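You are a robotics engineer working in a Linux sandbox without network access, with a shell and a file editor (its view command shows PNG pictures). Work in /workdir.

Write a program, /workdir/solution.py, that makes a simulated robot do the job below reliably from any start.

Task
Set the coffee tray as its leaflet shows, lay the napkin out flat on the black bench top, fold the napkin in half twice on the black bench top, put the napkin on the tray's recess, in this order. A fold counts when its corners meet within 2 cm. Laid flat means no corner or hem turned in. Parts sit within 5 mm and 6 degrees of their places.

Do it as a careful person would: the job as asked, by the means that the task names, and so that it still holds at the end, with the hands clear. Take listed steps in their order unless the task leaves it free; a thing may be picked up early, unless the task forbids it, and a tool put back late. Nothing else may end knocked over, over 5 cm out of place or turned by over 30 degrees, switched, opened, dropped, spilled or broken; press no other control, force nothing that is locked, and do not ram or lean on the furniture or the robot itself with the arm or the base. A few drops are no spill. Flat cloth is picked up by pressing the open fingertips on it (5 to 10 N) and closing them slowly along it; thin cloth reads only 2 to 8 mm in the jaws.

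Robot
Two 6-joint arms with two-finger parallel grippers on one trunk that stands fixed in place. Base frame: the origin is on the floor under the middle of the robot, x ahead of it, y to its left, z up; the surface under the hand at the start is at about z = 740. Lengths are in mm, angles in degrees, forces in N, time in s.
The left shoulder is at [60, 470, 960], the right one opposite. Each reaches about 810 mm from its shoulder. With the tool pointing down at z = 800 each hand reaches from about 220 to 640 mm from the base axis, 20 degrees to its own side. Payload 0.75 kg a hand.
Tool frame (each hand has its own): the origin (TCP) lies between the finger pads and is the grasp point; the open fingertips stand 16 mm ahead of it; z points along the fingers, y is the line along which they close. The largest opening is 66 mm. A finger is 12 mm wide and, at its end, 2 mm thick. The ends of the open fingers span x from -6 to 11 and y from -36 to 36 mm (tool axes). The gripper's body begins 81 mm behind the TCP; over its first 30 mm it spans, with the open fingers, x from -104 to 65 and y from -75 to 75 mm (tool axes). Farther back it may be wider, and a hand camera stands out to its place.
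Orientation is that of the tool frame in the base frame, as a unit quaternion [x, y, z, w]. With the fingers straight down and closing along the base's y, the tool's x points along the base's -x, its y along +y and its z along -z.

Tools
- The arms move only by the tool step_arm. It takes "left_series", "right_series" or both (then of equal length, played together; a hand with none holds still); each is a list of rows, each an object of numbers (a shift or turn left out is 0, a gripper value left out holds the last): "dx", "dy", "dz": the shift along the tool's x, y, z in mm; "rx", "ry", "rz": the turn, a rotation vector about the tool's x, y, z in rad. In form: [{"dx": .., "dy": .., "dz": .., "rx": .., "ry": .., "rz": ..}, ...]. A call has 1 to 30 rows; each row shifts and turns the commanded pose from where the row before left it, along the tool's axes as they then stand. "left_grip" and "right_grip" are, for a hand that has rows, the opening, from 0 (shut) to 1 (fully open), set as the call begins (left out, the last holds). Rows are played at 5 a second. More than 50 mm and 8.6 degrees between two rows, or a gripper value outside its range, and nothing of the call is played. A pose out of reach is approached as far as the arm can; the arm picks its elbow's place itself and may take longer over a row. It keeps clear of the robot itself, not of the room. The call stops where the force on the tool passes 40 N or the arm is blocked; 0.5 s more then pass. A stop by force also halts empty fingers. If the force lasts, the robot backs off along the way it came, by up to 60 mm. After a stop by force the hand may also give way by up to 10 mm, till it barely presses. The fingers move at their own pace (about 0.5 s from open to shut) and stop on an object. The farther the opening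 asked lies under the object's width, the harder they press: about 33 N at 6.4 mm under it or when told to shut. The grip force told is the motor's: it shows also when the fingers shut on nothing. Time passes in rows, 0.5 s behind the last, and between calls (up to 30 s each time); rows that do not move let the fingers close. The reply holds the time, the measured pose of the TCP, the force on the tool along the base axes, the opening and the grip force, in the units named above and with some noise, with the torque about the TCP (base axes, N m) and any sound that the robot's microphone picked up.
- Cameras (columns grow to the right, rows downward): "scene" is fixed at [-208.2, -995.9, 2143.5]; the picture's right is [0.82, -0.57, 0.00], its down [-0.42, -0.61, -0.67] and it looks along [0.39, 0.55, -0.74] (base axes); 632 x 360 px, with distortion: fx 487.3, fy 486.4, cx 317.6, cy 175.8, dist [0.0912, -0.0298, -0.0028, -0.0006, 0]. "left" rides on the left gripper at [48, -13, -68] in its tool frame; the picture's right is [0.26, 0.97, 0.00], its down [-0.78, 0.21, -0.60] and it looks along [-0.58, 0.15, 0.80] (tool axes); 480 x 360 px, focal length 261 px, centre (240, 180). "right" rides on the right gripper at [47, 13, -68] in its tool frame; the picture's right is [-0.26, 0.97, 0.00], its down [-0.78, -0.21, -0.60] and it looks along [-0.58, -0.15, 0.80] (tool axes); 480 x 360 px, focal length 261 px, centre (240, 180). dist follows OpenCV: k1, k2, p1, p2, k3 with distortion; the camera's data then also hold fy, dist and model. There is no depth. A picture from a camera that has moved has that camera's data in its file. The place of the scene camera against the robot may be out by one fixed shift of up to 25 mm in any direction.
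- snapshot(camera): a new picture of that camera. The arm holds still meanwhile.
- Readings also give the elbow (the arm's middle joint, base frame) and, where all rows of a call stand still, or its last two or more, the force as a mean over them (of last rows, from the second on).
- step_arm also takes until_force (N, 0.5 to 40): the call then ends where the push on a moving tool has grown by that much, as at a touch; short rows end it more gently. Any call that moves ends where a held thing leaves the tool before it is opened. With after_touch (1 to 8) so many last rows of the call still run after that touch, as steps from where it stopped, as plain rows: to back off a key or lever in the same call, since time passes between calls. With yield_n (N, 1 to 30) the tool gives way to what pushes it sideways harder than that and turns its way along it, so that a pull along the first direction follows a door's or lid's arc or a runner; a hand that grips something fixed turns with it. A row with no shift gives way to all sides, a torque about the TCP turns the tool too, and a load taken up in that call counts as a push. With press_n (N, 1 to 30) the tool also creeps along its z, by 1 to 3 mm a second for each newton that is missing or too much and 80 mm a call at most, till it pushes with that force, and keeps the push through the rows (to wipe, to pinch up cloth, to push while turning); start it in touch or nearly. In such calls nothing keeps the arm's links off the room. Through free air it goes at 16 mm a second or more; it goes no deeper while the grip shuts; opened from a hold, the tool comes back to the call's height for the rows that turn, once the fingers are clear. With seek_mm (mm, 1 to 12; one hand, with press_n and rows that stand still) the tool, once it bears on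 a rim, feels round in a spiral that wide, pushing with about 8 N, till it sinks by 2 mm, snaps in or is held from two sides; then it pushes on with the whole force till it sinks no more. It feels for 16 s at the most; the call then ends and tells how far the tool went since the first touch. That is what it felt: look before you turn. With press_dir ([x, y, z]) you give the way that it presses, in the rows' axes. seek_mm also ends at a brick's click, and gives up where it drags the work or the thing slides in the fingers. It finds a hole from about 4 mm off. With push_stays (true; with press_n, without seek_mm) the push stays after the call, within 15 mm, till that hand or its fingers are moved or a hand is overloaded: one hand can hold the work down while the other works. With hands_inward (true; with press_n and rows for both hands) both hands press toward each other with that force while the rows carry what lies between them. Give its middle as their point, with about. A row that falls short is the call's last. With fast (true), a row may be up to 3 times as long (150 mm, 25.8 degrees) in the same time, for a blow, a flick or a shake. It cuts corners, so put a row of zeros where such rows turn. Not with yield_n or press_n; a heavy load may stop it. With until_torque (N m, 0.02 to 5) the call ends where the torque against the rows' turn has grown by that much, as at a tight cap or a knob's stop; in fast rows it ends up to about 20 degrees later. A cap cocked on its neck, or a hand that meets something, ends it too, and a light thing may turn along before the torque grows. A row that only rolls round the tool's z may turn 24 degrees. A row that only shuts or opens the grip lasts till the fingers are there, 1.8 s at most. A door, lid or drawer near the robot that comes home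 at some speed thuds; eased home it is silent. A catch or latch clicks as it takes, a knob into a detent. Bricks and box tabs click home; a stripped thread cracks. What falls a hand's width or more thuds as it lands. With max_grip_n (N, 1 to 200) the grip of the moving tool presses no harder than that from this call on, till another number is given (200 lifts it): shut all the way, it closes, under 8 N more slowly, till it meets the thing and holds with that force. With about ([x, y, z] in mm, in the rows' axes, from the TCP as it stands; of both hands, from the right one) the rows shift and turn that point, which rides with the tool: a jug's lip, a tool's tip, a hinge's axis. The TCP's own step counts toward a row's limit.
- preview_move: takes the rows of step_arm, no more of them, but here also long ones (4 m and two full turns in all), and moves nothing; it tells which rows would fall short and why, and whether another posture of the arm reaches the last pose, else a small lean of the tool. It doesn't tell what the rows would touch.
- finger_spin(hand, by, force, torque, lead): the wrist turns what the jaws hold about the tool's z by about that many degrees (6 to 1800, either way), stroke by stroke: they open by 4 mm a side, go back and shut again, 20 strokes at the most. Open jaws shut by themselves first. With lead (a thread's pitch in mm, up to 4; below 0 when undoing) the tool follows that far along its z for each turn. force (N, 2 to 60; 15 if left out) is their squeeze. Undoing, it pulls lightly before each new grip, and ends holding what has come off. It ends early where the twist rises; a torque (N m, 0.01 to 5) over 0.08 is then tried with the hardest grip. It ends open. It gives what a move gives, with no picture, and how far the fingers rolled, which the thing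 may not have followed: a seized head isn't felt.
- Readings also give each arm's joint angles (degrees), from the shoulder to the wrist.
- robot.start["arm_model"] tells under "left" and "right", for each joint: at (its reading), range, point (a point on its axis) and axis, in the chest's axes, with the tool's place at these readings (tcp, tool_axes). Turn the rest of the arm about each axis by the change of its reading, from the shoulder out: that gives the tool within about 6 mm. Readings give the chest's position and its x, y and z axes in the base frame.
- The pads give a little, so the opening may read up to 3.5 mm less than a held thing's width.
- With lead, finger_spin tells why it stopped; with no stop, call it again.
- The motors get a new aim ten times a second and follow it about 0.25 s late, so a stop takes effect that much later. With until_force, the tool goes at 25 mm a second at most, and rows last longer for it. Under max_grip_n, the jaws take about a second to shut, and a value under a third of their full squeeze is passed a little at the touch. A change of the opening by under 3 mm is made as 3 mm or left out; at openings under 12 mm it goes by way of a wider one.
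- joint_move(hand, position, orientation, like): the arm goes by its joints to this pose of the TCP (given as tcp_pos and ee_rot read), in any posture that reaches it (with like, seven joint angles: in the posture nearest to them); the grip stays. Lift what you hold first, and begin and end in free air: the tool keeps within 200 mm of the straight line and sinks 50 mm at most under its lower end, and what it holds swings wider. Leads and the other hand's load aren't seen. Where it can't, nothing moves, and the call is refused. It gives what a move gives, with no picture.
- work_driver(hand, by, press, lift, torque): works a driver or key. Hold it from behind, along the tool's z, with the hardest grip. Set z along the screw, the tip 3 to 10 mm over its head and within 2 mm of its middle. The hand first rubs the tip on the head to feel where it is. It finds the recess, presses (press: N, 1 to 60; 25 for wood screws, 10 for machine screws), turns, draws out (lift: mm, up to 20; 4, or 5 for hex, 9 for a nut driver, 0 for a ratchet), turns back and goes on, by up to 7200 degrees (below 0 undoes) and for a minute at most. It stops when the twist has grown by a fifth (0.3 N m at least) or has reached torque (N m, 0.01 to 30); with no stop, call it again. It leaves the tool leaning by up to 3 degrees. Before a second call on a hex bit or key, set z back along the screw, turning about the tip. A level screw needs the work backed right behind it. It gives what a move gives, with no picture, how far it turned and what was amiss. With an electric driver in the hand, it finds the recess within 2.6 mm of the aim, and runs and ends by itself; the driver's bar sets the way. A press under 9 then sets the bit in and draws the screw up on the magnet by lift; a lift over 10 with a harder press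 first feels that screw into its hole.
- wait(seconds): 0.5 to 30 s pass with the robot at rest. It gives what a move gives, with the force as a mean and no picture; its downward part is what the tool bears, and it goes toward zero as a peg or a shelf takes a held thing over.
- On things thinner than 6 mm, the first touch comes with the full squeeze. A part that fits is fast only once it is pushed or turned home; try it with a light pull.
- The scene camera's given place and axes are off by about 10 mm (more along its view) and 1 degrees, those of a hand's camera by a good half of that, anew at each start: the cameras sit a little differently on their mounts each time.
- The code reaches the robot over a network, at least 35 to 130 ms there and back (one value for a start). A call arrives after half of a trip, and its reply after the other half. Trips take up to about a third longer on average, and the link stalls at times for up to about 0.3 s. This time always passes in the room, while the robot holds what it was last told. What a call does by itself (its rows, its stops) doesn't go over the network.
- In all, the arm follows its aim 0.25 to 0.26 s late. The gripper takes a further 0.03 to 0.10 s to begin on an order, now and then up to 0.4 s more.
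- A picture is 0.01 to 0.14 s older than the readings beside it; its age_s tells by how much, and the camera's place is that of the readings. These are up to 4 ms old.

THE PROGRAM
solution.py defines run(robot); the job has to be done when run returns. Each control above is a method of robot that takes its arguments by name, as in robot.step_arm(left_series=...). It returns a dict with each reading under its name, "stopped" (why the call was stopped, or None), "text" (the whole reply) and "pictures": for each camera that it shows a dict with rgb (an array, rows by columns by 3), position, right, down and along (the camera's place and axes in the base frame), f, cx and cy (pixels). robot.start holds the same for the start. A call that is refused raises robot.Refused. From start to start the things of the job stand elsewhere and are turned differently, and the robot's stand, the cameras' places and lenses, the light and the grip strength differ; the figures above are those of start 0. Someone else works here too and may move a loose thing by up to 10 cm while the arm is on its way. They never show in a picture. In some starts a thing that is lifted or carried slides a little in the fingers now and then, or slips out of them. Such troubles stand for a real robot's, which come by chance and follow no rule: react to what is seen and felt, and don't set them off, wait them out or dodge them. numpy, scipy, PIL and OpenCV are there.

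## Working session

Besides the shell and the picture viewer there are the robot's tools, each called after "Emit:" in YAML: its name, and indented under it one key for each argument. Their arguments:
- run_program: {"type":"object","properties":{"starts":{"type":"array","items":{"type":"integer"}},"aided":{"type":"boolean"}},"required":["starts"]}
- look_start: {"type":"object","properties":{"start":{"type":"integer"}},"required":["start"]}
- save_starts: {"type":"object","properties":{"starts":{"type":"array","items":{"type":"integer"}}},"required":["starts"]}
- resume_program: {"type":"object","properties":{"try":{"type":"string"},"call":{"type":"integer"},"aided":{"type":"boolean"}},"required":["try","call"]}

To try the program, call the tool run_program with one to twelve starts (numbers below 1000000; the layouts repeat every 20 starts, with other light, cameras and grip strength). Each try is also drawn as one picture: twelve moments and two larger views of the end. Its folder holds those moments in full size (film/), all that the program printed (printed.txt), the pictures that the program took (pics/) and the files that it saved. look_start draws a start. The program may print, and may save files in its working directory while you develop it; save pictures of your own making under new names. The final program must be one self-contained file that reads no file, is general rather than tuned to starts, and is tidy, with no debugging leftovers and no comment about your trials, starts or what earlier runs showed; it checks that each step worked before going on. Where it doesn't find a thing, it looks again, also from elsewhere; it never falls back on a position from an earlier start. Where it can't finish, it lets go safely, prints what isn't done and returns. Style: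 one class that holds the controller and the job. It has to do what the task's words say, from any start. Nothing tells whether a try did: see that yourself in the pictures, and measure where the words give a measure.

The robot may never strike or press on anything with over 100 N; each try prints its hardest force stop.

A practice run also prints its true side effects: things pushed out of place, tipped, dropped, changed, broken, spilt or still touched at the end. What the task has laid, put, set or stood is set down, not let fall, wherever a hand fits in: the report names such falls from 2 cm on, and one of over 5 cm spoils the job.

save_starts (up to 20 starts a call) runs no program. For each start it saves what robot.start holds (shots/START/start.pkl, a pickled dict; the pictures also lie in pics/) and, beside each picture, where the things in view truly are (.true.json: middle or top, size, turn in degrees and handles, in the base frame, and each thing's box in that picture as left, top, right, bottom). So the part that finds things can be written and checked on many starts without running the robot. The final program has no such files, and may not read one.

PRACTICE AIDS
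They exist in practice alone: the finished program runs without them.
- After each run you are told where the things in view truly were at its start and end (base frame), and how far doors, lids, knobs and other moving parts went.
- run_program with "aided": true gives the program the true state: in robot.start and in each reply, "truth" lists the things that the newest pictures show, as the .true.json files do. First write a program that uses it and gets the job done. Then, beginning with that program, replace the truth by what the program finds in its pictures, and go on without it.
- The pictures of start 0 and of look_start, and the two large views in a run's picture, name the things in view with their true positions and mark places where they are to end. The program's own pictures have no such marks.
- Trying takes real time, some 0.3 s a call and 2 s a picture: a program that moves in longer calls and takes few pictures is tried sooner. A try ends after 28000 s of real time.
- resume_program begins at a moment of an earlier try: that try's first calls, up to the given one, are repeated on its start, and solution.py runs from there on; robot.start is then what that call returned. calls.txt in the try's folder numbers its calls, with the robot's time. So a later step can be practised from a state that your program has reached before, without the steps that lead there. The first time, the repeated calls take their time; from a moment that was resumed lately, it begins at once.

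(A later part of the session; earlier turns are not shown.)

```bash
cd /workdir; wc -l src/*.py; ls exp dev; cat dev/go.sh; cat exp/n1.py; cat exp/common.py
```

```text
    81 src/00_head.py
    90 src/05_helpers.py
   241 src/10_arm.py
   113 src/20_camera.py
   236 src/30_tray.py
    73 src/40_room.py
   189 src/42_parts_see.py
   291 src/45_parts_move.py
   140 src/50_napkin.py
   191 src/60_cloth.py
   265 src/65_spread.py
   308 src/70_fold.py
    46 src/80_dev.py
     4 src/90_run.py
  2268 total
dev:
50_napkin_air.py
65_spread_air.py
65_spread_loop.py
65_spread_old.py
__pycache__
all.py
build.py
c.sh
cal.json
cal1.py
cal2.py
calmap.py
calt.py
chamfer.py
corn.py
curl.py
curl2.py
cy.py
cyc.py
diags.py
dry.py
ed.py
ev.py
f.sh
fing1.py
fing2.py
folds.py
fric.py
fric2.py
go.sh
holds.py
job.py
jt.py
l.sh
last.sh
lay.py
lg.sh
lib.py
m.py
mid.py
mont.py
pair.py
partlib.py
partt.py
pinches.py
plan20.py
plot.py
queue.txt
raw.py
replay.py
seq.py
show.sh
side.py
src_ctx10
src_ctx11
src_ctx12
src_ctx13
src_ctx14a
src_ctx15a
src_ctx16a
src_ctx17a
src_ctx18a
src_ctx18b
src_ctx19a
st.py
stiff.py
surveys.py
survt.py
sv.py
tips.py
tray1.py
tray2.py
traymove.py

exp:
cloth1.py
cloth2.py
cloth3.py
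cloth4.py
cloth5.py
cloth6.py
cloth7.py
common.py
common_old.py
d1.py
e1.py
e2.py
e3.py
f1.py
f2.py
f3.py
f4.py
f5.py
f6.py
flat0.py
flat1.py
flat2.py
flat3.py
flat4.py
flat5.py
g1.py
g2.py
g3.py
h1.py
hang.py
k1.py
n1.py
n2.py
n3.py
p1.py
p2.py
p3.py
p4.py
probe.py
r1.py
r2.py
r3.py
r4.py
r5.py
r6.py
r7.py
r8.py
s1.py
s2.py
shape.py
t1.py
tmp.py
#!/bin/bash
# go.sh exp/X.py : build and dry-run on a flat napkin
cd /workdir; python3 dev/build.py $1; DRY="048_start7 flat" timeout 500 python3 dev/dry.py 048_start7 158 2>&1 | tail -${2:-4}
exec(open('/workdir/exp/common.py').read())
class Budget(Exception): pass
LIMIT=[175]
_lift=CoffeeTrayJob.lift_napkin
def lift(J,o,*a):
    if J.robot.n>LIMIT[0]: raise Budget()
    return _lift(J,o,*a)
CoffeeTrayJob.lift_napkin=lift
_ft=CoffeeTrayJob.folded_to
def ft(J,o,size,*a):
    ok=_ft(J,o,size,*a); g=J.corner_gaps(); J.log('VERDICT',ok)
    return ok if g is None else g[1]<30 if np.ndim(size) else max(g)<40
CoffeeTrayJob.folded_to=ft
def run(robot):
    import traceback,os
    J,x=begin(robot); J.next_corner=None; J.log('TY',x.ty)
    if os.environ.get('DRY')and os.environ.get('AIR'):
        CoffeeTrayJob.smooth_out=lambda J,o,b:(o,False); low=CoffeeTrayJob.lowest_corner
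        CoffeeTrayJob.lowest_corner=lambda J:(low(J),J.tip('left')+[20,10,-350])[1]
    elif os.environ.get('DRY'):
        CoffeeTrayJob.folded_to=lambda J,o,s,*a:(_ft(J,o,s),True)[1]; CoffeeTrayJob.smooth_out=lambda J,o,b:(o,True)
    try: J.do_napkin(); J.log('RESULT done')
    except Budget: J.log('RESULT budget')
    except Exception: J.log('RESULT',traceback.format_exc()[-600:])
    J.leave()
class X:
    def __init__(s,J,robot): s.J=J; s.robot=robot; s.ty=round((J.estimate[35]+72)/100)*100-72
    def W(s,p):
        "truth -> calibrated world"
        return s.J.on_tray(np.array(p,float)-[460,s.ty,0])
    def tc(s): return s.W(s.J.truth()['own_corners'])
    def uv(s,tag):
        J=s.J; o=J.on_bench(0,0); t=J.truth(); J.log(tag,(s.tc()-o).round().astype(int).tolist(),t['lies_open'],t['top_z']-740,'tips',[(J.tip(h)-o).round().astype(int).tolist() for h in('right','left')],[J.gap[h] for h in('right','left')])
def begin(robot):
    "calibrated job with virtual parts"
    import os,json
    robot=Rec(robot)
    if os.environ.get('DRY'):
        J,_=restore(CoffeeTrayJob,robot,*os.environ['DRY'].split())
        return J,X(J,robot)
    key=lambda s:'%.0f %.0f %.0f'%tuple(np.round(s['pictures']['scene']['position']))
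    known=json.load(open('/workdir/dev/cal.json'))
    if key(robot.start) in known:
        J,_=restore(CoffeeTrayJob,robot,known[key(robot.start)],'cal'); J.note(robot.start); J.command=dict(J.reading); J.adrift=set(SIDE); J.heading={}
        J.park('right')
    else:
        J=CoffeeTrayJob(robot); J.locate_tray()
        for h in SIDE: J.calibrate_arm(h); J.park(h)
        J.done=list(PARTS); J.parts={n:J.place_of(n) for n in PARTS}; J.mark('cal')
    return J,X(J,robot)
def variant():
    import os
    L=open('/workdir/dev/queue.txt').read().split('\n')
    if not os.environ.get('DRY'): open('/workdir/dev/queue.txt','w').write('\n'.join(L[1:]))
    return L[0].split()
def spread4(x,tag):
    C=x.tc(); x.uv(tag); x.J.log(tag,'SPREAD',round(max(length(a-b) for a in C for b in C)))
def resumed(robot,cands):
    "restore the checkpoint whose readings match robot.start"
    import os,pickle
    robot=Rec(robot)
    if os.environ.get('DRY'): return restore(CoffeeTrayJob,robot,*os.environ['DRY'].split())[0]
    def off(c):
        st=pickle.load(open('/workdir/runs/%s/ck_%s.pkl'%c,'rb'))[0]
        return sum(length(st['reading'][h][0]-robot.start[h+'_tcp_pos']) for h in SIDE)
    c=min(cands,key=off); print(c,round(off(c),1))
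    return restore(CoffeeTrayJob,robot,*c)[0]
```

```bash
cd /workdir; cat src/00_head.py src/05_helpers.py src/10_arm.py src/90_run.py src/80_dev.py
```

```text
"""Sets the coffee tray, then spreads the napkin, folds it twice and lays it in the tray's recess.

Lengths are in mm and angles in degrees.  Poses are (position, rotation matrix) in the base frame.
The tray doubles as a calibration target: every picture of it refines a model of each arm's errors.
"""
import itertools
from types import SimpleNamespace as Record

import cv2
import numpy as np
from scipy import ndimage
from scipy.spatial.transform import Rotation

UP = np.array([0.0, 0.0, 1.0])
SIDE = {"left": -1, "right": 1}
OTHER = {"left": "right", "right": "left"}

# Arm: link lengths, joint limits kept a little inside the true ones, and the joints' softness.
UPPER_ARM, ELBOW_OFFSET, FOREARM, HAND = 300.0, 60.0, 300.0, 200.0
JOINT_LOW = np.array([-100.0, -60.0, 27.0, -150.0, 12.0, -168.0])
JOINT_HIGH = np.array([100.0, 70.5, 160.0, 150.0, 120.0, 168.0])
COMPLIANCE = np.array([1.0, 0.19, 0.21, 3.0, 1.2, 3.0])  # degrees per N m
STAND_X = 256.0  # how near a low gripper's body may come to the robot's stand
FREE_FORCE = 2.0  # the upward force that friction makes a hand read on its way down

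# Gripper, in the tool frame; a finger's y counts outward from half the opening.
OPENING = 66.0
GRIP = 20.0  # squeeze on the parts, N
TIP = np.array([2.5, 0.0, 16.5])
FINGER_SECTIONS = ((17.0, -2.0, 8.0, 0.0, 2.5), (-36.0, -24.0, 27.0, 4.0, 26.0), (-70.0, -22.0, 22.0, 4.0, 27.0))
BODY_BOXES = (((-23, -76, -99), (21, 76, -75)), ((15, -26, -96), (68, 26, -66)), ((-118, -23, -138), (-20, 23, -95)),
              ((-40, -32, -230), (32, 32, -95)))

# Spread of the arm errors: joint offsets, base shift, base lean, camera shift, camera turn.
ERROR_SPREAD = np.array([0.7, 0.7, 1.0, 2.5, 2.0, 2.0, 5, 5, 3, 0.35, 0.35, 5, 5, 5, 0.8, 0.8, 0.8])
ERRORS = {"left": np.arange(17), "right": np.arange(17, 34)}
TRAY_POSE = np.arange(34, 37)

# Tray, in its own frame: u points from the recess to the seats, v to the left.
BENCH_Z, RECESS_Z, PLATE_Z, RIM_Z = 740.0, 748.0, 755.0, 758.0
TRAY_HALF = np.array([172.0, 115.0])
PLATE_U, RECESS_U = 26.0, -69.0
SEATS = {"glass": (132.5, 72.8, 21.1), "dish": (132.5, 0.0, 25.6), "pumpkin": (132.5, -72.8, 23.1),
         "pot": (61.7, 72.8, 25.4), "jug": (61.7, 0.0, 19.6), "saucer": (61.7, -72.8, 27.4)}

# The parts in the leaflet's order.
#   rim: height, then the radii of the edges seen there; bulge: half height of a rounded body; skirt: a disc's thickness
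#   hue: log(R/G), log(G/B) and log brightness against the bench; patch: the radii between which that colour shows
#   grip: width, fingertips' height and pad depth of the hold; lug: reach and radius of a handle or spout
#   on: the part that carries it; foot: the height of its foot when set; yaw and period: its turn when set
PARTS = {name: Record(**{"bulge": 0.0, "skirt": 0.0, "lug": None, "on": None, "foot": RECESS_Z, "yaw": None, "period": 360.0, **spec})
         for name, spec in dict(
    glass=dict(radius=23.0, height=72.0, rim=(72.0, 21.3, 23.1), hue=(0.0, 0.0, 0.1), patch=(0, 20), grip=(45, 51, 9)),
    dish=dict(radius=24.5, height=12.0, rim=(11.5, 22.0, 24.8), hue=(0.23, 0.8, 0.4), patch=(0, 22), grip=(49, 5.5, 3)),
    candle=dict(radius=19.0, height=22.0, rim=(22.0, 19.1), hue=(0.02, 0.08, 1.1), patch=(0, 18), grip=(38, 11, 5),
                on="dish", foot=752.0),
    pumpkin=dict(radius=25.5, height=46.0, rim=(19.0, 25.0), hue=(0.55, 0.85, 0.45), patch=(6, 22), grip=(49, 13, 6),
                 bulge=21.0, yaw=0.0, period=36.0),
    pot=dict(radius=25.0, height=38.0, rim=(38.0, 22.0, 24.8), hue=(0.42, 0.1, 0.2), patch=(22.5, 25), grip=(49, 19, 9)),
    lid=dict(radius=26.0, height=26.0, rim=(12.0, 26.0), hue=(0.15, 0.24, 0.65), patch=(0, 24), grip=(17, 16, 4),
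             skirt=4.0, on="pot", foot=779.0),
    jug=dict(radius=20.5, height=52.0, rim=(52.0, 15.0, 18.3), hue=(0.02, 0.08, 1.0), patch=(15, 18), grip=(36.5, 36, 12),
             lug=(18.0, 6.0), yaw=90.0),
    saucer=dict(radius=29.0, height=16.0, rim=(16.0, 29.1), hue=(0.02, 0.08, 1.0), patch=(0, 28), grip=(57, 9, 4)),
    cup=dict(radius=26.5, height=50.0, rim=(50.0, 23.8, 26.7), hue=(-0.22, 0.14, 0.2), patch=(24, 26.5), grip=(53, 31, 9),
             lug=(35.0, 9.0), yaw=-90.0, on="saucer", foot=753.0),
).items()}

HEADINGS, TILTS = np.arange(-180.0, 180.0, 6.0), np.arange(-42.0, 52.0, 3.0)  # the holds that are tried

# The bench in the frame of the tray as first seen: where parts may stand and where the napkin has room (each as near
# right and far left corner), the wall, the two leaning leaflets (foot, end, side) and the next table's things.
PARTS_AREA = np.array([[-215.0, -312.0], [350.0, 115.0]])
BENCH_FREE = np.array([[-205.0, 117.0], [222.0, 500.0]])
WALL_U = 378.0
LEAFLETS = ((218.0, 90.0, 1), (170.0, -308.0, -1))
CLUTTER_V, CLUTTER_Z = -335.0, 772.0

NAPKIN = 296.0  # side
FOUR_LAYERS = 3.0  # what the shut jaws read on the twice folded napkin; each layer less takes off about 0.55
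EDGE = 390.0  # the bench's left edge, from the right side of its free part

def turn(axis, degrees):
    """Rotation matrix about the x, y or z axis."""
    c, s = np.cos(np.radians(degrees)), np.sin(np.radians(degrees))
    if axis == "x":
        return np.array([[1, 0, 0], [0, c, -s], [0, s, c]])
    if axis == "y":
        return np.array([[c, 0, s], [0, 1, 0], [-s, 0, c]])
    return np.array([[c, -s, 0], [s, c, 0], [0, 0, 1]])


def spin(vector):
    """Rotation matrix of a rotation vector in degrees."""
    return cv2.Rodrigues(np.radians(np.asarray(vector, float)))[0]


def spin_vector(matrix):
    return np.degrees(Rotation.from_matrix(matrix).as_rotvec())


def tool_axes(heading, tilt=0.0):
    """Tool orientation whose camera looks toward `heading`; a positive tilt leans the fingers that way."""
    return turn("z", heading) @ turn("y", 180.0 - tilt)


def wrap(degrees, period=360.0):
    return (degrees + period / 2) % period - period / 2


def bearing(vector):
    return np.degrees(np.arctan2(vector[1], vector[0]))


def direction(degrees):
    """Level unit vector (or vectors) at the given bearing."""
    a = np.radians(degrees)
    return np.stack([np.cos(a), np.sin(a), np.zeros_like(a)], -1)


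def length(vectors):
    return np.linalg.norm(vectors, axis=-1)


def unit(vectors):
    return vectors / np.maximum(length(vectors), 1e-9)[..., None]


def at_height(point, z):
    return np.array([point[0], point[1], z], float)


def at_height_all(points, z):
    return points * [1, 1, 0] + z * UP


def box_corners(low, high):
    return np.array(np.meshgrid(*zip(low, high), indexing="ij"), float).reshape(3, -1).T


def sample(image, pixels, outside=0.0):
    """Bilinear samples of an image at an array of (column, row) positions."""
    flat = np.clip(pixels, -1e4, 1e4).reshape(-1, pixels.shape[-2], 2).astype(np.float32)
    values = cv2.remap(image, flat, None, cv2.INTER_LINEAR, borderValue=(outside,) * 4)
    return values.reshape(pixels.shape[:-1] + image.shape[2:])


class CoffeeTrayJob:
    """Controller of the two arms, and the job that it does."""

    class Trouble(Exception):
        """A step that cannot be finished."""

    def __init__(self, robot):
        self.robot = robot
        self.reading, self.gap, self.command, self.mount = {}, {}, {}, {}
        self.note(robot.start)
        for hand in SIDE:
            position, axes = self.command[hand] = self.reading[hand]
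            eye, eye_axes = self.given_pose(robot.start["pictures"][hand])
            self.mount[hand] = axes.T @ (eye - position), axes.T @ eye_axes
        self.estimate = np.zeros(37)
        self.sightings = []
        self.trace = [] #DEV
        self.covariance = np.eye(34) #DEV
        self.parts, self.heading, self.twist, self.skins = {}, {}, {}, {}
        self.done = []
        self.friction = {hand: np.zeros((2, 6)) for hand in SIDE}
        self.adrift = set()
        self.caught = False

    # ---------------------------------------------------------------- kinematics

    @staticmethod
    def shoulder(hand):
        return np.array([60.0, -470.0 * SIDE[hand], 960.0])

    def forward(self, hand, q):
        """Tool pose of the ideal arm."""
        side = SIDE[hand]
        axes = turn("z", side * q[0]) @ turn("y", q[1])
        position = self.shoulder(hand) + axes @ [ELBOW_OFFSET, 0.0, UPPER_ARM]
        axes = axes @ turn("y", q[2])
        position = position + FOREARM * axes[:, 2]
        axes = axes @ turn("z", side * q[3]) @ turn("y", q[4]) @ turn("z", side * q[5])
        return position + HAND * axes[:, 2], axes

    def inverse(self, hand, position, axes):
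        """Joint angles of the ideal arm, elbow up; a pose out of reach gives the stretched arm."""
        side, upper = SIDE[hand], np.hypot(ELBOW_OFFSET, UPPER_ARM)
        wrist = position - HAND * axes[:, 2] - self.shoulder(hand)
        bend = np.arccos(np.clip((wrist @ wrist - upper ** 2 - FOREARM ** 2) / (2 * upper * FOREARM), -1, 1))
        crook = np.arctan2(ELBOW_OFFSET, UPPER_ARM)
        lean = np.arctan2(np.hypot(*wrist[:2]), wrist[2])
        lean -= np.arctan2(FOREARM * np.sin(bend), upper + FOREARM * np.cos(bend))
        swing = np.arctan2(wrist[1], wrist[0])
        m = (turn("z", np.degrees(swing)) @ turn("y", np.degrees(lean + bend))).T @ axes
        return np.degrees([side * swing, lean - crook, bend + crook, side * np.arctan2(m[1, 2], m[0, 2]),
                           np.arccos(np.clip(m[2, 2], -1, 1)), side * np.arctan2(m[2, 1], -m[2, 0])])

    def true_pose(self, hand, q, errors=None):
        """Where the tool really is when the joints read q."""
        errors = self.estimate[ERRORS[hand]] if errors is None else errors
        position, axes = self.forward(hand, q + errors[:6])
        lean, base = spin([errors[9], errors[10], 0.0]), self.shoulder(hand)
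        return base + errors[6:9] + lean @ (position - base), lean @ axes

    def joints_for(self, hand, position, axes):
        """The joint readings at which the tool really has this pose."""
        errors = self.estimate[ERRORS[hand]]
        lean, base = spin([errors[9], errors[10], 0.0]), self.shoulder(hand)
        return self.inverse(hand, base + lean.T @ (position - base - errors[6:9]), lean.T @ axes) - errors[:6]

    def reaches(self, hand, position, axes, margin=0.0):
        """Whether the joints allow this pose, with the gripper clear of the robot's stand."""
        q = self.joints_for(hand, position, axes)
        x, _, z = self.forward(hand, q)[0] - 100 * axes[:, 2]
        clear = z > 1000 or x > STAND_X - 0.45 * max(z - 857, 0)
        return bool(clear and np.all(q > JOINT_LOW + margin) and np.all(q < JOINT_HIGH - margin))

    def joints(self, hand):
        return self.inverse(hand, *self.reading[hand])

    def pose(self, hand):
        return self.true_pose(hand, self.joints(hand))

    def camera_on_tool(self, hand, errors=None):
        errors = self.estimate[ERRORS[hand]] if errors is None else errors
        return self.mount[hand][0] + errors[11:14], spin(errors[14:17]) @ self.mount[hand][1]

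    # ---------------------------------------------------------------- motion

    def note(self, reply):
        for hand in SIDE:
            axes = Rotation.from_quat(reply[hand + "_ee_rot"]).as_matrix()
            self.reading[hand] = np.array(reply[hand + "_tcp_pos"], float), axes
            self.gap[hand] = reply[hand + "_finger_gap"]
        self.reply = reply

    def dead_band(self, hand, q):
        """Middle and half width of the range in which a joint's command may lie off its angle at rest."""
        upper, fore, tool = np.sin(np.radians([q[1] + 11.3, q[1] + q[2], q[1] + q[2] + q[4]]))
        weight = 6.2 * upper + 3.6 * fore + 0.65 * tool + 0.12  # rough torque at the shoulder, N m
        low, high = self.friction[hand]
        half = np.array([0.1, 0.45 + 0.05 * weight, 0.3, 0.15, 0.2, 0.2])
        return (np.array([0.0, -0.1 - 0.15 * weight, -0.25, 0.0, 0.0, 0.0]) + (high + low) / 2,
                np.maximum(half + (high - low) / 2, 0.4 * half))

    def play(self, aims, gap=None, step=48.0, **options):
        """Sends each hand in `aims` through its commanded joint angles; tells whether no stop came."""
        rows, poses = {hand: [] for hand in aims}, {hand: [self.command[hand]] for hand in aims}
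        for postures in zip(*aims.values()):
            moves = []
            for hand, q in zip(aims, postures):
                (position, axes), (goal, goal_axes) = poses[hand][-1], self.forward(hand, q)
                moves.append((goal - position, spin_vector(axes.T @ goal_axes)))
            count = int(max(max(1, np.ceil(length(a) / step), np.ceil(length(b) / 8.4)) for a, b in moves))
            for hand, (shift, rotation) in zip(aims, moves):
                for _ in range(count):
                    position, axes = poses[hand][-1]
                    values = np.r_[axes.T @ shift, np.radians(rotation)] / count
                    rows[hand].append(dict(zip(("dx", "dy", "dz", "rx", "ry", "rz"), values.tolist())))
                    poses[hand].append((position + shift / count, axes @ spin(rotation / count)))
        if gap is not None:
            options.update({hand + "_grip": float(np.clip(gap / OPENING, 0, 1)) for hand in aims})
        for first in range(0, max(map(len, rows.values())), 30):
            series = {hand + "_series": rows[hand][first:first + 30] for hand in aims}
            self.note(self.robot.step_arm(**series, **options))
            if self.reply["stopped"] or any("out of reach" in key for key in self.reply):
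                self.command.update({hand: self.reading[hand] for hand in aims})
                self.adrift.update(aims)
                self.log("STOPPED", self.reply["stopped"], [v for k, v in self.reply.items() if "out of reach" in k]) #DEV
                return False
            self.command.update({hand: poses[hand][:first + 31][-1] for hand in aims})
        return True

    def give(self, hand, q, force):
        """Angles by which the soft joints must be led for the fingertips to exert this force."""
        poses = [self.forward(hand, q + 0.01 * e) for e in np.vstack([np.zeros(6), np.eye(6)])]
        tips = np.array([position + axes @ TIP for position, axes in poses])
        return COMPLIANCE * ((tips[1:] - tips[0]) @ force) / np.radians(0.01) / 1000

    def follow(self, paths, rest=0, **options):
        """Moves each hand through the joint angles of its path, leading each joint by its friction.

        `rest` more rows let the arm come to a stand, and the friction is learnt from where it does.
        """
        aims, ways = {hand: [] for hand in paths}, {}
        for hand, path in paths.items():
            if hand in self.adrift and self.tip(hand)[2] > RIM_Z + 60:
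                self.take_posture(hand, self.joints(hand))
            first = before = self.joints(hand)
            middle, half = self.dead_band(hand, before)
            drag = np.clip((self.inverse(hand, *self.command[hand]) - before - middle) / half, -1, 1)
            for q in path + path[-1:] * rest:
                middle, half = self.dead_band(hand, q)
                drag = np.clip(drag + (q - before) / 0.12, -1, 1)
                aims[hand].append(q + middle + half * drag)
                before = q
            ways[hand] = np.where((before - first) * drag > 1.0, np.trunc(drag), 0)
        if not self.play(aims, **options):
            return False
        for hand, way in ways.items():
            if rest and hand not in self.adrift and self.tip(hand)[2] > BENCH_Z + 10:
                short = np.clip(paths[hand][-1] - self.joints(hand), -0.6, 0.6)
                self.friction[hand] += 0.3 * short * np.array([way < 0, way > 0])
        return True

    def bear_down(self, hand, force, floor, tries=5):
        """Leads the fingertips down until they press with this force; `floor` is where they should touch."""
        felt = self.reply[hand + "_ft_force"][2] - FREE_FORCE
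        for _ in range(tries):
            q, (position, axes) = self.joints(hand), self.pose(hand)
            air = np.clip(self.tip(hand)[2] - floor, 0, 8) if felt < 2.5 else 0.0
            lead = self.joints_for(hand, position - air * UP, axes) - q + self.give(hand, q, (felt - force) * UP)
            aim = self.inverse(hand, *self.command[hand]) + lead
            if not self.play({hand: [aim, aim, aim]}):
                return False
            felt = self.reply.get(hand + "_mean force", self.reply[hand + "_ft_force"])[2] - FREE_FORCE
            if felt > force - 1.5:
                return True
        return False

    def straight(self, hand, start, goal, step):
        """Joint angles along the straight line between two tool poses."""
        rotation = spin_vector(start[1].T @ goal[1])
        count = int(max(1, np.ceil(length(goal[0] - start[0]) / step), np.ceil(length(rotation) / 7.0)))
        return [self.joints_for(hand, start[0] + (goal[0] - start[0]) * t, start[1] @ spin(rotation * t))
                for t in np.arange(1, count + 1) / count]

    def sweep(self, hand, start, goal, step=38.0):
        """Joint angles evenly spaced between two postures."""
        ways = [self.forward(hand, start + (goal - start) * t) for t in np.linspace(0, 1, 5)]
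        travel = sum(length(b[0] - a[0]) for a, b in zip(ways, ways[1:]))
        turning = sum(length(spin_vector(a[1].T @ b[1])) for a, b in zip(ways, ways[1:]))
        count = int(max(1, np.ceil(travel / step), np.ceil(turning / 7.2)))
        return [start + (goal - start) * t for t in np.arange(1, count + 1) / count]

    def line_to(self, hand, position, axes=None, step=25.0, **options):
        start = self.pose(hand)
        goal = np.asarray(position, float), start[1] if axes is None else axes
        return self.follow({hand: self.straight(hand, start, goal, step)}, **options)

    def swing_to(self, hand, position, axes, **options):
        """Takes an empty hand to a pose by its joints, arching over what stands in the way."""
        start, goal = self.joints(hand), self.joints_for(hand, np.asarray(position, float), axes)
        path = self.sweep(hand, start, goal)
        share = np.arange(1, len(path) + 1) / len(path)

        def room(q):
            pose = self.true_pose(hand, q)
            return min(self.clearance(*pose, OPENING), self.room_beside(hand, *pose))

        least = min(25.0, room(start) - 2, room(goal) - 2)
        arches = [list(path - np.outer(np.sqrt(4 * share * (1 - share)), [0, arch, 0, 0, 0, 0])) for arch in range(0, 31, 5)]
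        clear = next((arch for arch in arches if all(room(q) > least for q in arch)), None)
        if not clear: self.log("NO ARCH", hand, [round(min(map(room, arch))) for arch in arches], round(least)) #DEV
        return self.follow({hand: clear or max(arches, key=lambda arch: min(map(room, arch)))}, **options)

    def set_gap(self, hand, gap, **options):
        return self.play({hand: [self.inverse(hand, *self.command[hand])]}, gap=gap, **options)

    def take_posture(self, hand, q):
        """Commands joint angles outright, which also makes the commanded pose known after a stop."""
        position, axes = self.forward(hand, q + self.dead_band(hand, q)[0])
        try:
            self.note(self.robot.joint_move(hand=hand, position=position.tolist(), like=np.insert(q, 2, 0).tolist(),
                                            orientation=Rotation.from_matrix(axes).as_quat().tolist()))
            self.command[hand] = self.reading[hand] if self.reply["stopped"] else (position, axes)
            self.adrift.discard(hand)
            return not self.reply["stopped"]
        except self.robot.Refused as refusal:
            self.log("REFUSED", refusal) #DEV
            return False

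    def settle(self, hand, position, axes, point=np.zeros(3), within=(0.8, 1.5, 1.0), tries=6):
        """Works a point of the tool onto its place against the joints' friction.

        `within` holds the level distance, the height and the angle that may remain.
        """
        scale, boldness, step = np.repeat(within, (2, 1, 3)), np.full(6, 0.7), np.zeros(6)

        def miss(q):
            now, now_axes = self.true_pose(hand, q)
            return np.r_[now + now_axes @ point - position - axes @ point, spin_vector(now_axes @ axes.T)] / scale

        for attempt in range(tries + 1):
            q = self.joints(hand)
            left = miss(q)
            self.trace.append(left * scale) #DEV
            if max(length(left[:2]), abs(left[2]), length(left[3:])) < 1:
                return True
            slopes = np.array([miss(q + 0.01 * e) - left for e in np.eye(6)]).T / 0.01
            before, step = step, -np.linalg.solve(slopes.T @ slopes + np.diag([1, 8, 3, 1, 1, 1]), slopes.T @ left)
            boldness[step * before < -0.01] *= 0.6
            aim = self.inverse(hand, *self.command[hand])
            middle, half = self.dead_band(hand, q)
            slack = np.maximum(half - np.sign(step) * (aim - q - middle), 0) * (np.abs(step) > 0.25 * half)
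            if attempt == tries or not self.play({hand: [aim + step + boldness * np.sign(step) * slack] * 4}):
                return False

    def park(self, hand):
        position = np.array([270.0, -440.0 * SIDE[hand], 1020.0])
        for _ in range(3):
            if length(self.pose(hand)[0] - position) < 40 or self.swing_to(hand, position, tool_axes(0)):
                return
            self.line_to(hand, self.pose(hand)[0] + [0, -70 * SIDE[hand], 20])

    def use(self, hand):
        """Gives one hand the whole bench."""
        self.park(OTHER[hand])



def run(robot):
    CoffeeTrayJob(robot).work()
    def log(self, *a): #DEV
        print("%6.1f #%d" % (self.reply.get("time_s", 0), getattr(self.robot, "n", 0)), *a, file=open("log.txt", "a")) #DEV
    def peek(self, tag, camera="scene"): #DEV
        r = self.robot.snapshot(camera=camera) #DEV
        cv2.imwrite("peek_%03d_%s.png" % (self.robot.n, tag), np.asarray(r["pictures"][camera]["rgb"])[..., ::-1]) #DEV
        for t in r.get("truth") or []: #DEV
            if t["name"] == "napkin": self.log("TRUTH", tag, np.array(t["own_corners"]).astype(int).tolist(), t["lies_open"], t["top_z"]) #DEV
    def mark(self, tag, **extra): #DEV
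        save(self, self.robot, tag, **extra) #DEV
    def draw(self, tag, outline, corners=(), marks=()): #DEV
        im, grid = self.picture #DEV
        im = np.where(im[..., 1:2] > 0, self.mosaic[..., ::-1] * 1.3, 0).clip(0, 255).astype(np.uint8).copy() #DEV
        px = lambda p: tuple(int(round(v)) for v in (self.to_tray(p) - self.to_tray(grid[0, 0]))[1::-1]) #DEV
        for p, s in zip(outline.points[::3], outline.sighted[::3]) if outline else (): cv2.circle(im, px(p), 0, (0, 255, 0) if s else (255, 0, 255)) #DEV
        for k in corners: #DEV
            cv2.line(im, px(k.tip), px(k.tip + 22 * k.inward), (255, 255, 0)) #DEV
            cv2.putText(im, "%d %d/%d" % (k.angle, *k.runs), px(k.tip), 0, 0.45, (255, 255, 255)) #DEV
        for p in marks: cv2.circle(im, px(p), 3, (255, 0, 0), -1) #DEV
        cv2.imwrite("map_%03d_%s.png" % (self.robot.n, tag), im) #DEV
    def truth(self, name="napkin"): #DEV
        return next((t for t in self.reply.get("truth") or [] if name in t["name"]), None) #DEV
    def tell(self, tag, origin=(0, 0, 0)): #DEV
        t = self.truth() #DEV
        if t: self.log("TRUTH", tag, (np.array(t["own_corners"]) - origin).astype(int).tolist(), t["lies_open"], t["top_z"]) #DEV
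    def true_part(self, name): #DEV
        LONG = dict(glass='small water glass', dish='brass candle dish', pumpkin='mini pumpkin', pot='red sugar pot', jug='little cream jug', saucer='little saucer', cup='green coffee cup', lid='wooden sugar lid', candle='night light candle') #DEV
        t, tray = self.truth(LONG[name]), self.truth("oak coffee tray") #DEV
        if tray: self.true_tray = tray #DEV
        if not t or not hasattr(self, "true_tray"): return None #DEV
        yaw = t["yaw"] + {"jug": 180, "pumpkin": 90}.get(name, 0) #DEV
        c = np.array([*t["centre"][:2], t["foot_top_z"][0]]) - (8.5 * direction(yaw) if name == "cup" else 0) #DEV
        ty = wrap(self.true_tray["yaw"], 90) #DEV
        return self.on_tray(self.to_tray(c, [*self.true_tray["centre"][:2], ty])), yaw - ty + self.estimate[36], t["tilt"] #DEV
    def miss_of(self, part): #DEV
        t = self.true_part(part.name) #DEV
        return t and "%s y%s t%d" % ((t[0] - part.foot).round(1), "" if part.yaw is None else round(wrap(t[1] - part.yaw, PARTS[part.name].period)), t[2]) #DEV
    def check_parts(self): #DEV
        for n, p in self.parts.items(): #DEV
            t = self.true_part(n) #DEV
            if t and (length(t[0] - p.foot) > 4.5 or t[2] > 3): self.log("!! OFF", n, self.miss_of(p)) #DEV
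    def corner_gaps(self): #DEV
        t = self.truth() #DEV
        if t: C = np.array(t["own_corners"]); return sorted(round(length(C[k] - C[k - 1])) for k in range(4)) + [round(length(C[k] - C[k + 2])) for k in (0, 1)] #DEV
    def draw_air(self, view, grid, rows, columns): #DEV
        im = self.from_above(view, view.rgb, grid)[..., ::-1].clip(0, 255).astype(np.uint8).copy(); m = np.zeros(im.shape[:2], np.uint8); m[rows, columns] = 1 #DEV
        cv2.drawContours(im, cv2.findContours(m, cv2.RETR_EXTERNAL, cv2.CHAIN_APPROX_NONE)[0], -1, (0, 255, 0)); cv2.imwrite("air_%03d_low.png" % self.robot.n, im) #DEV
```

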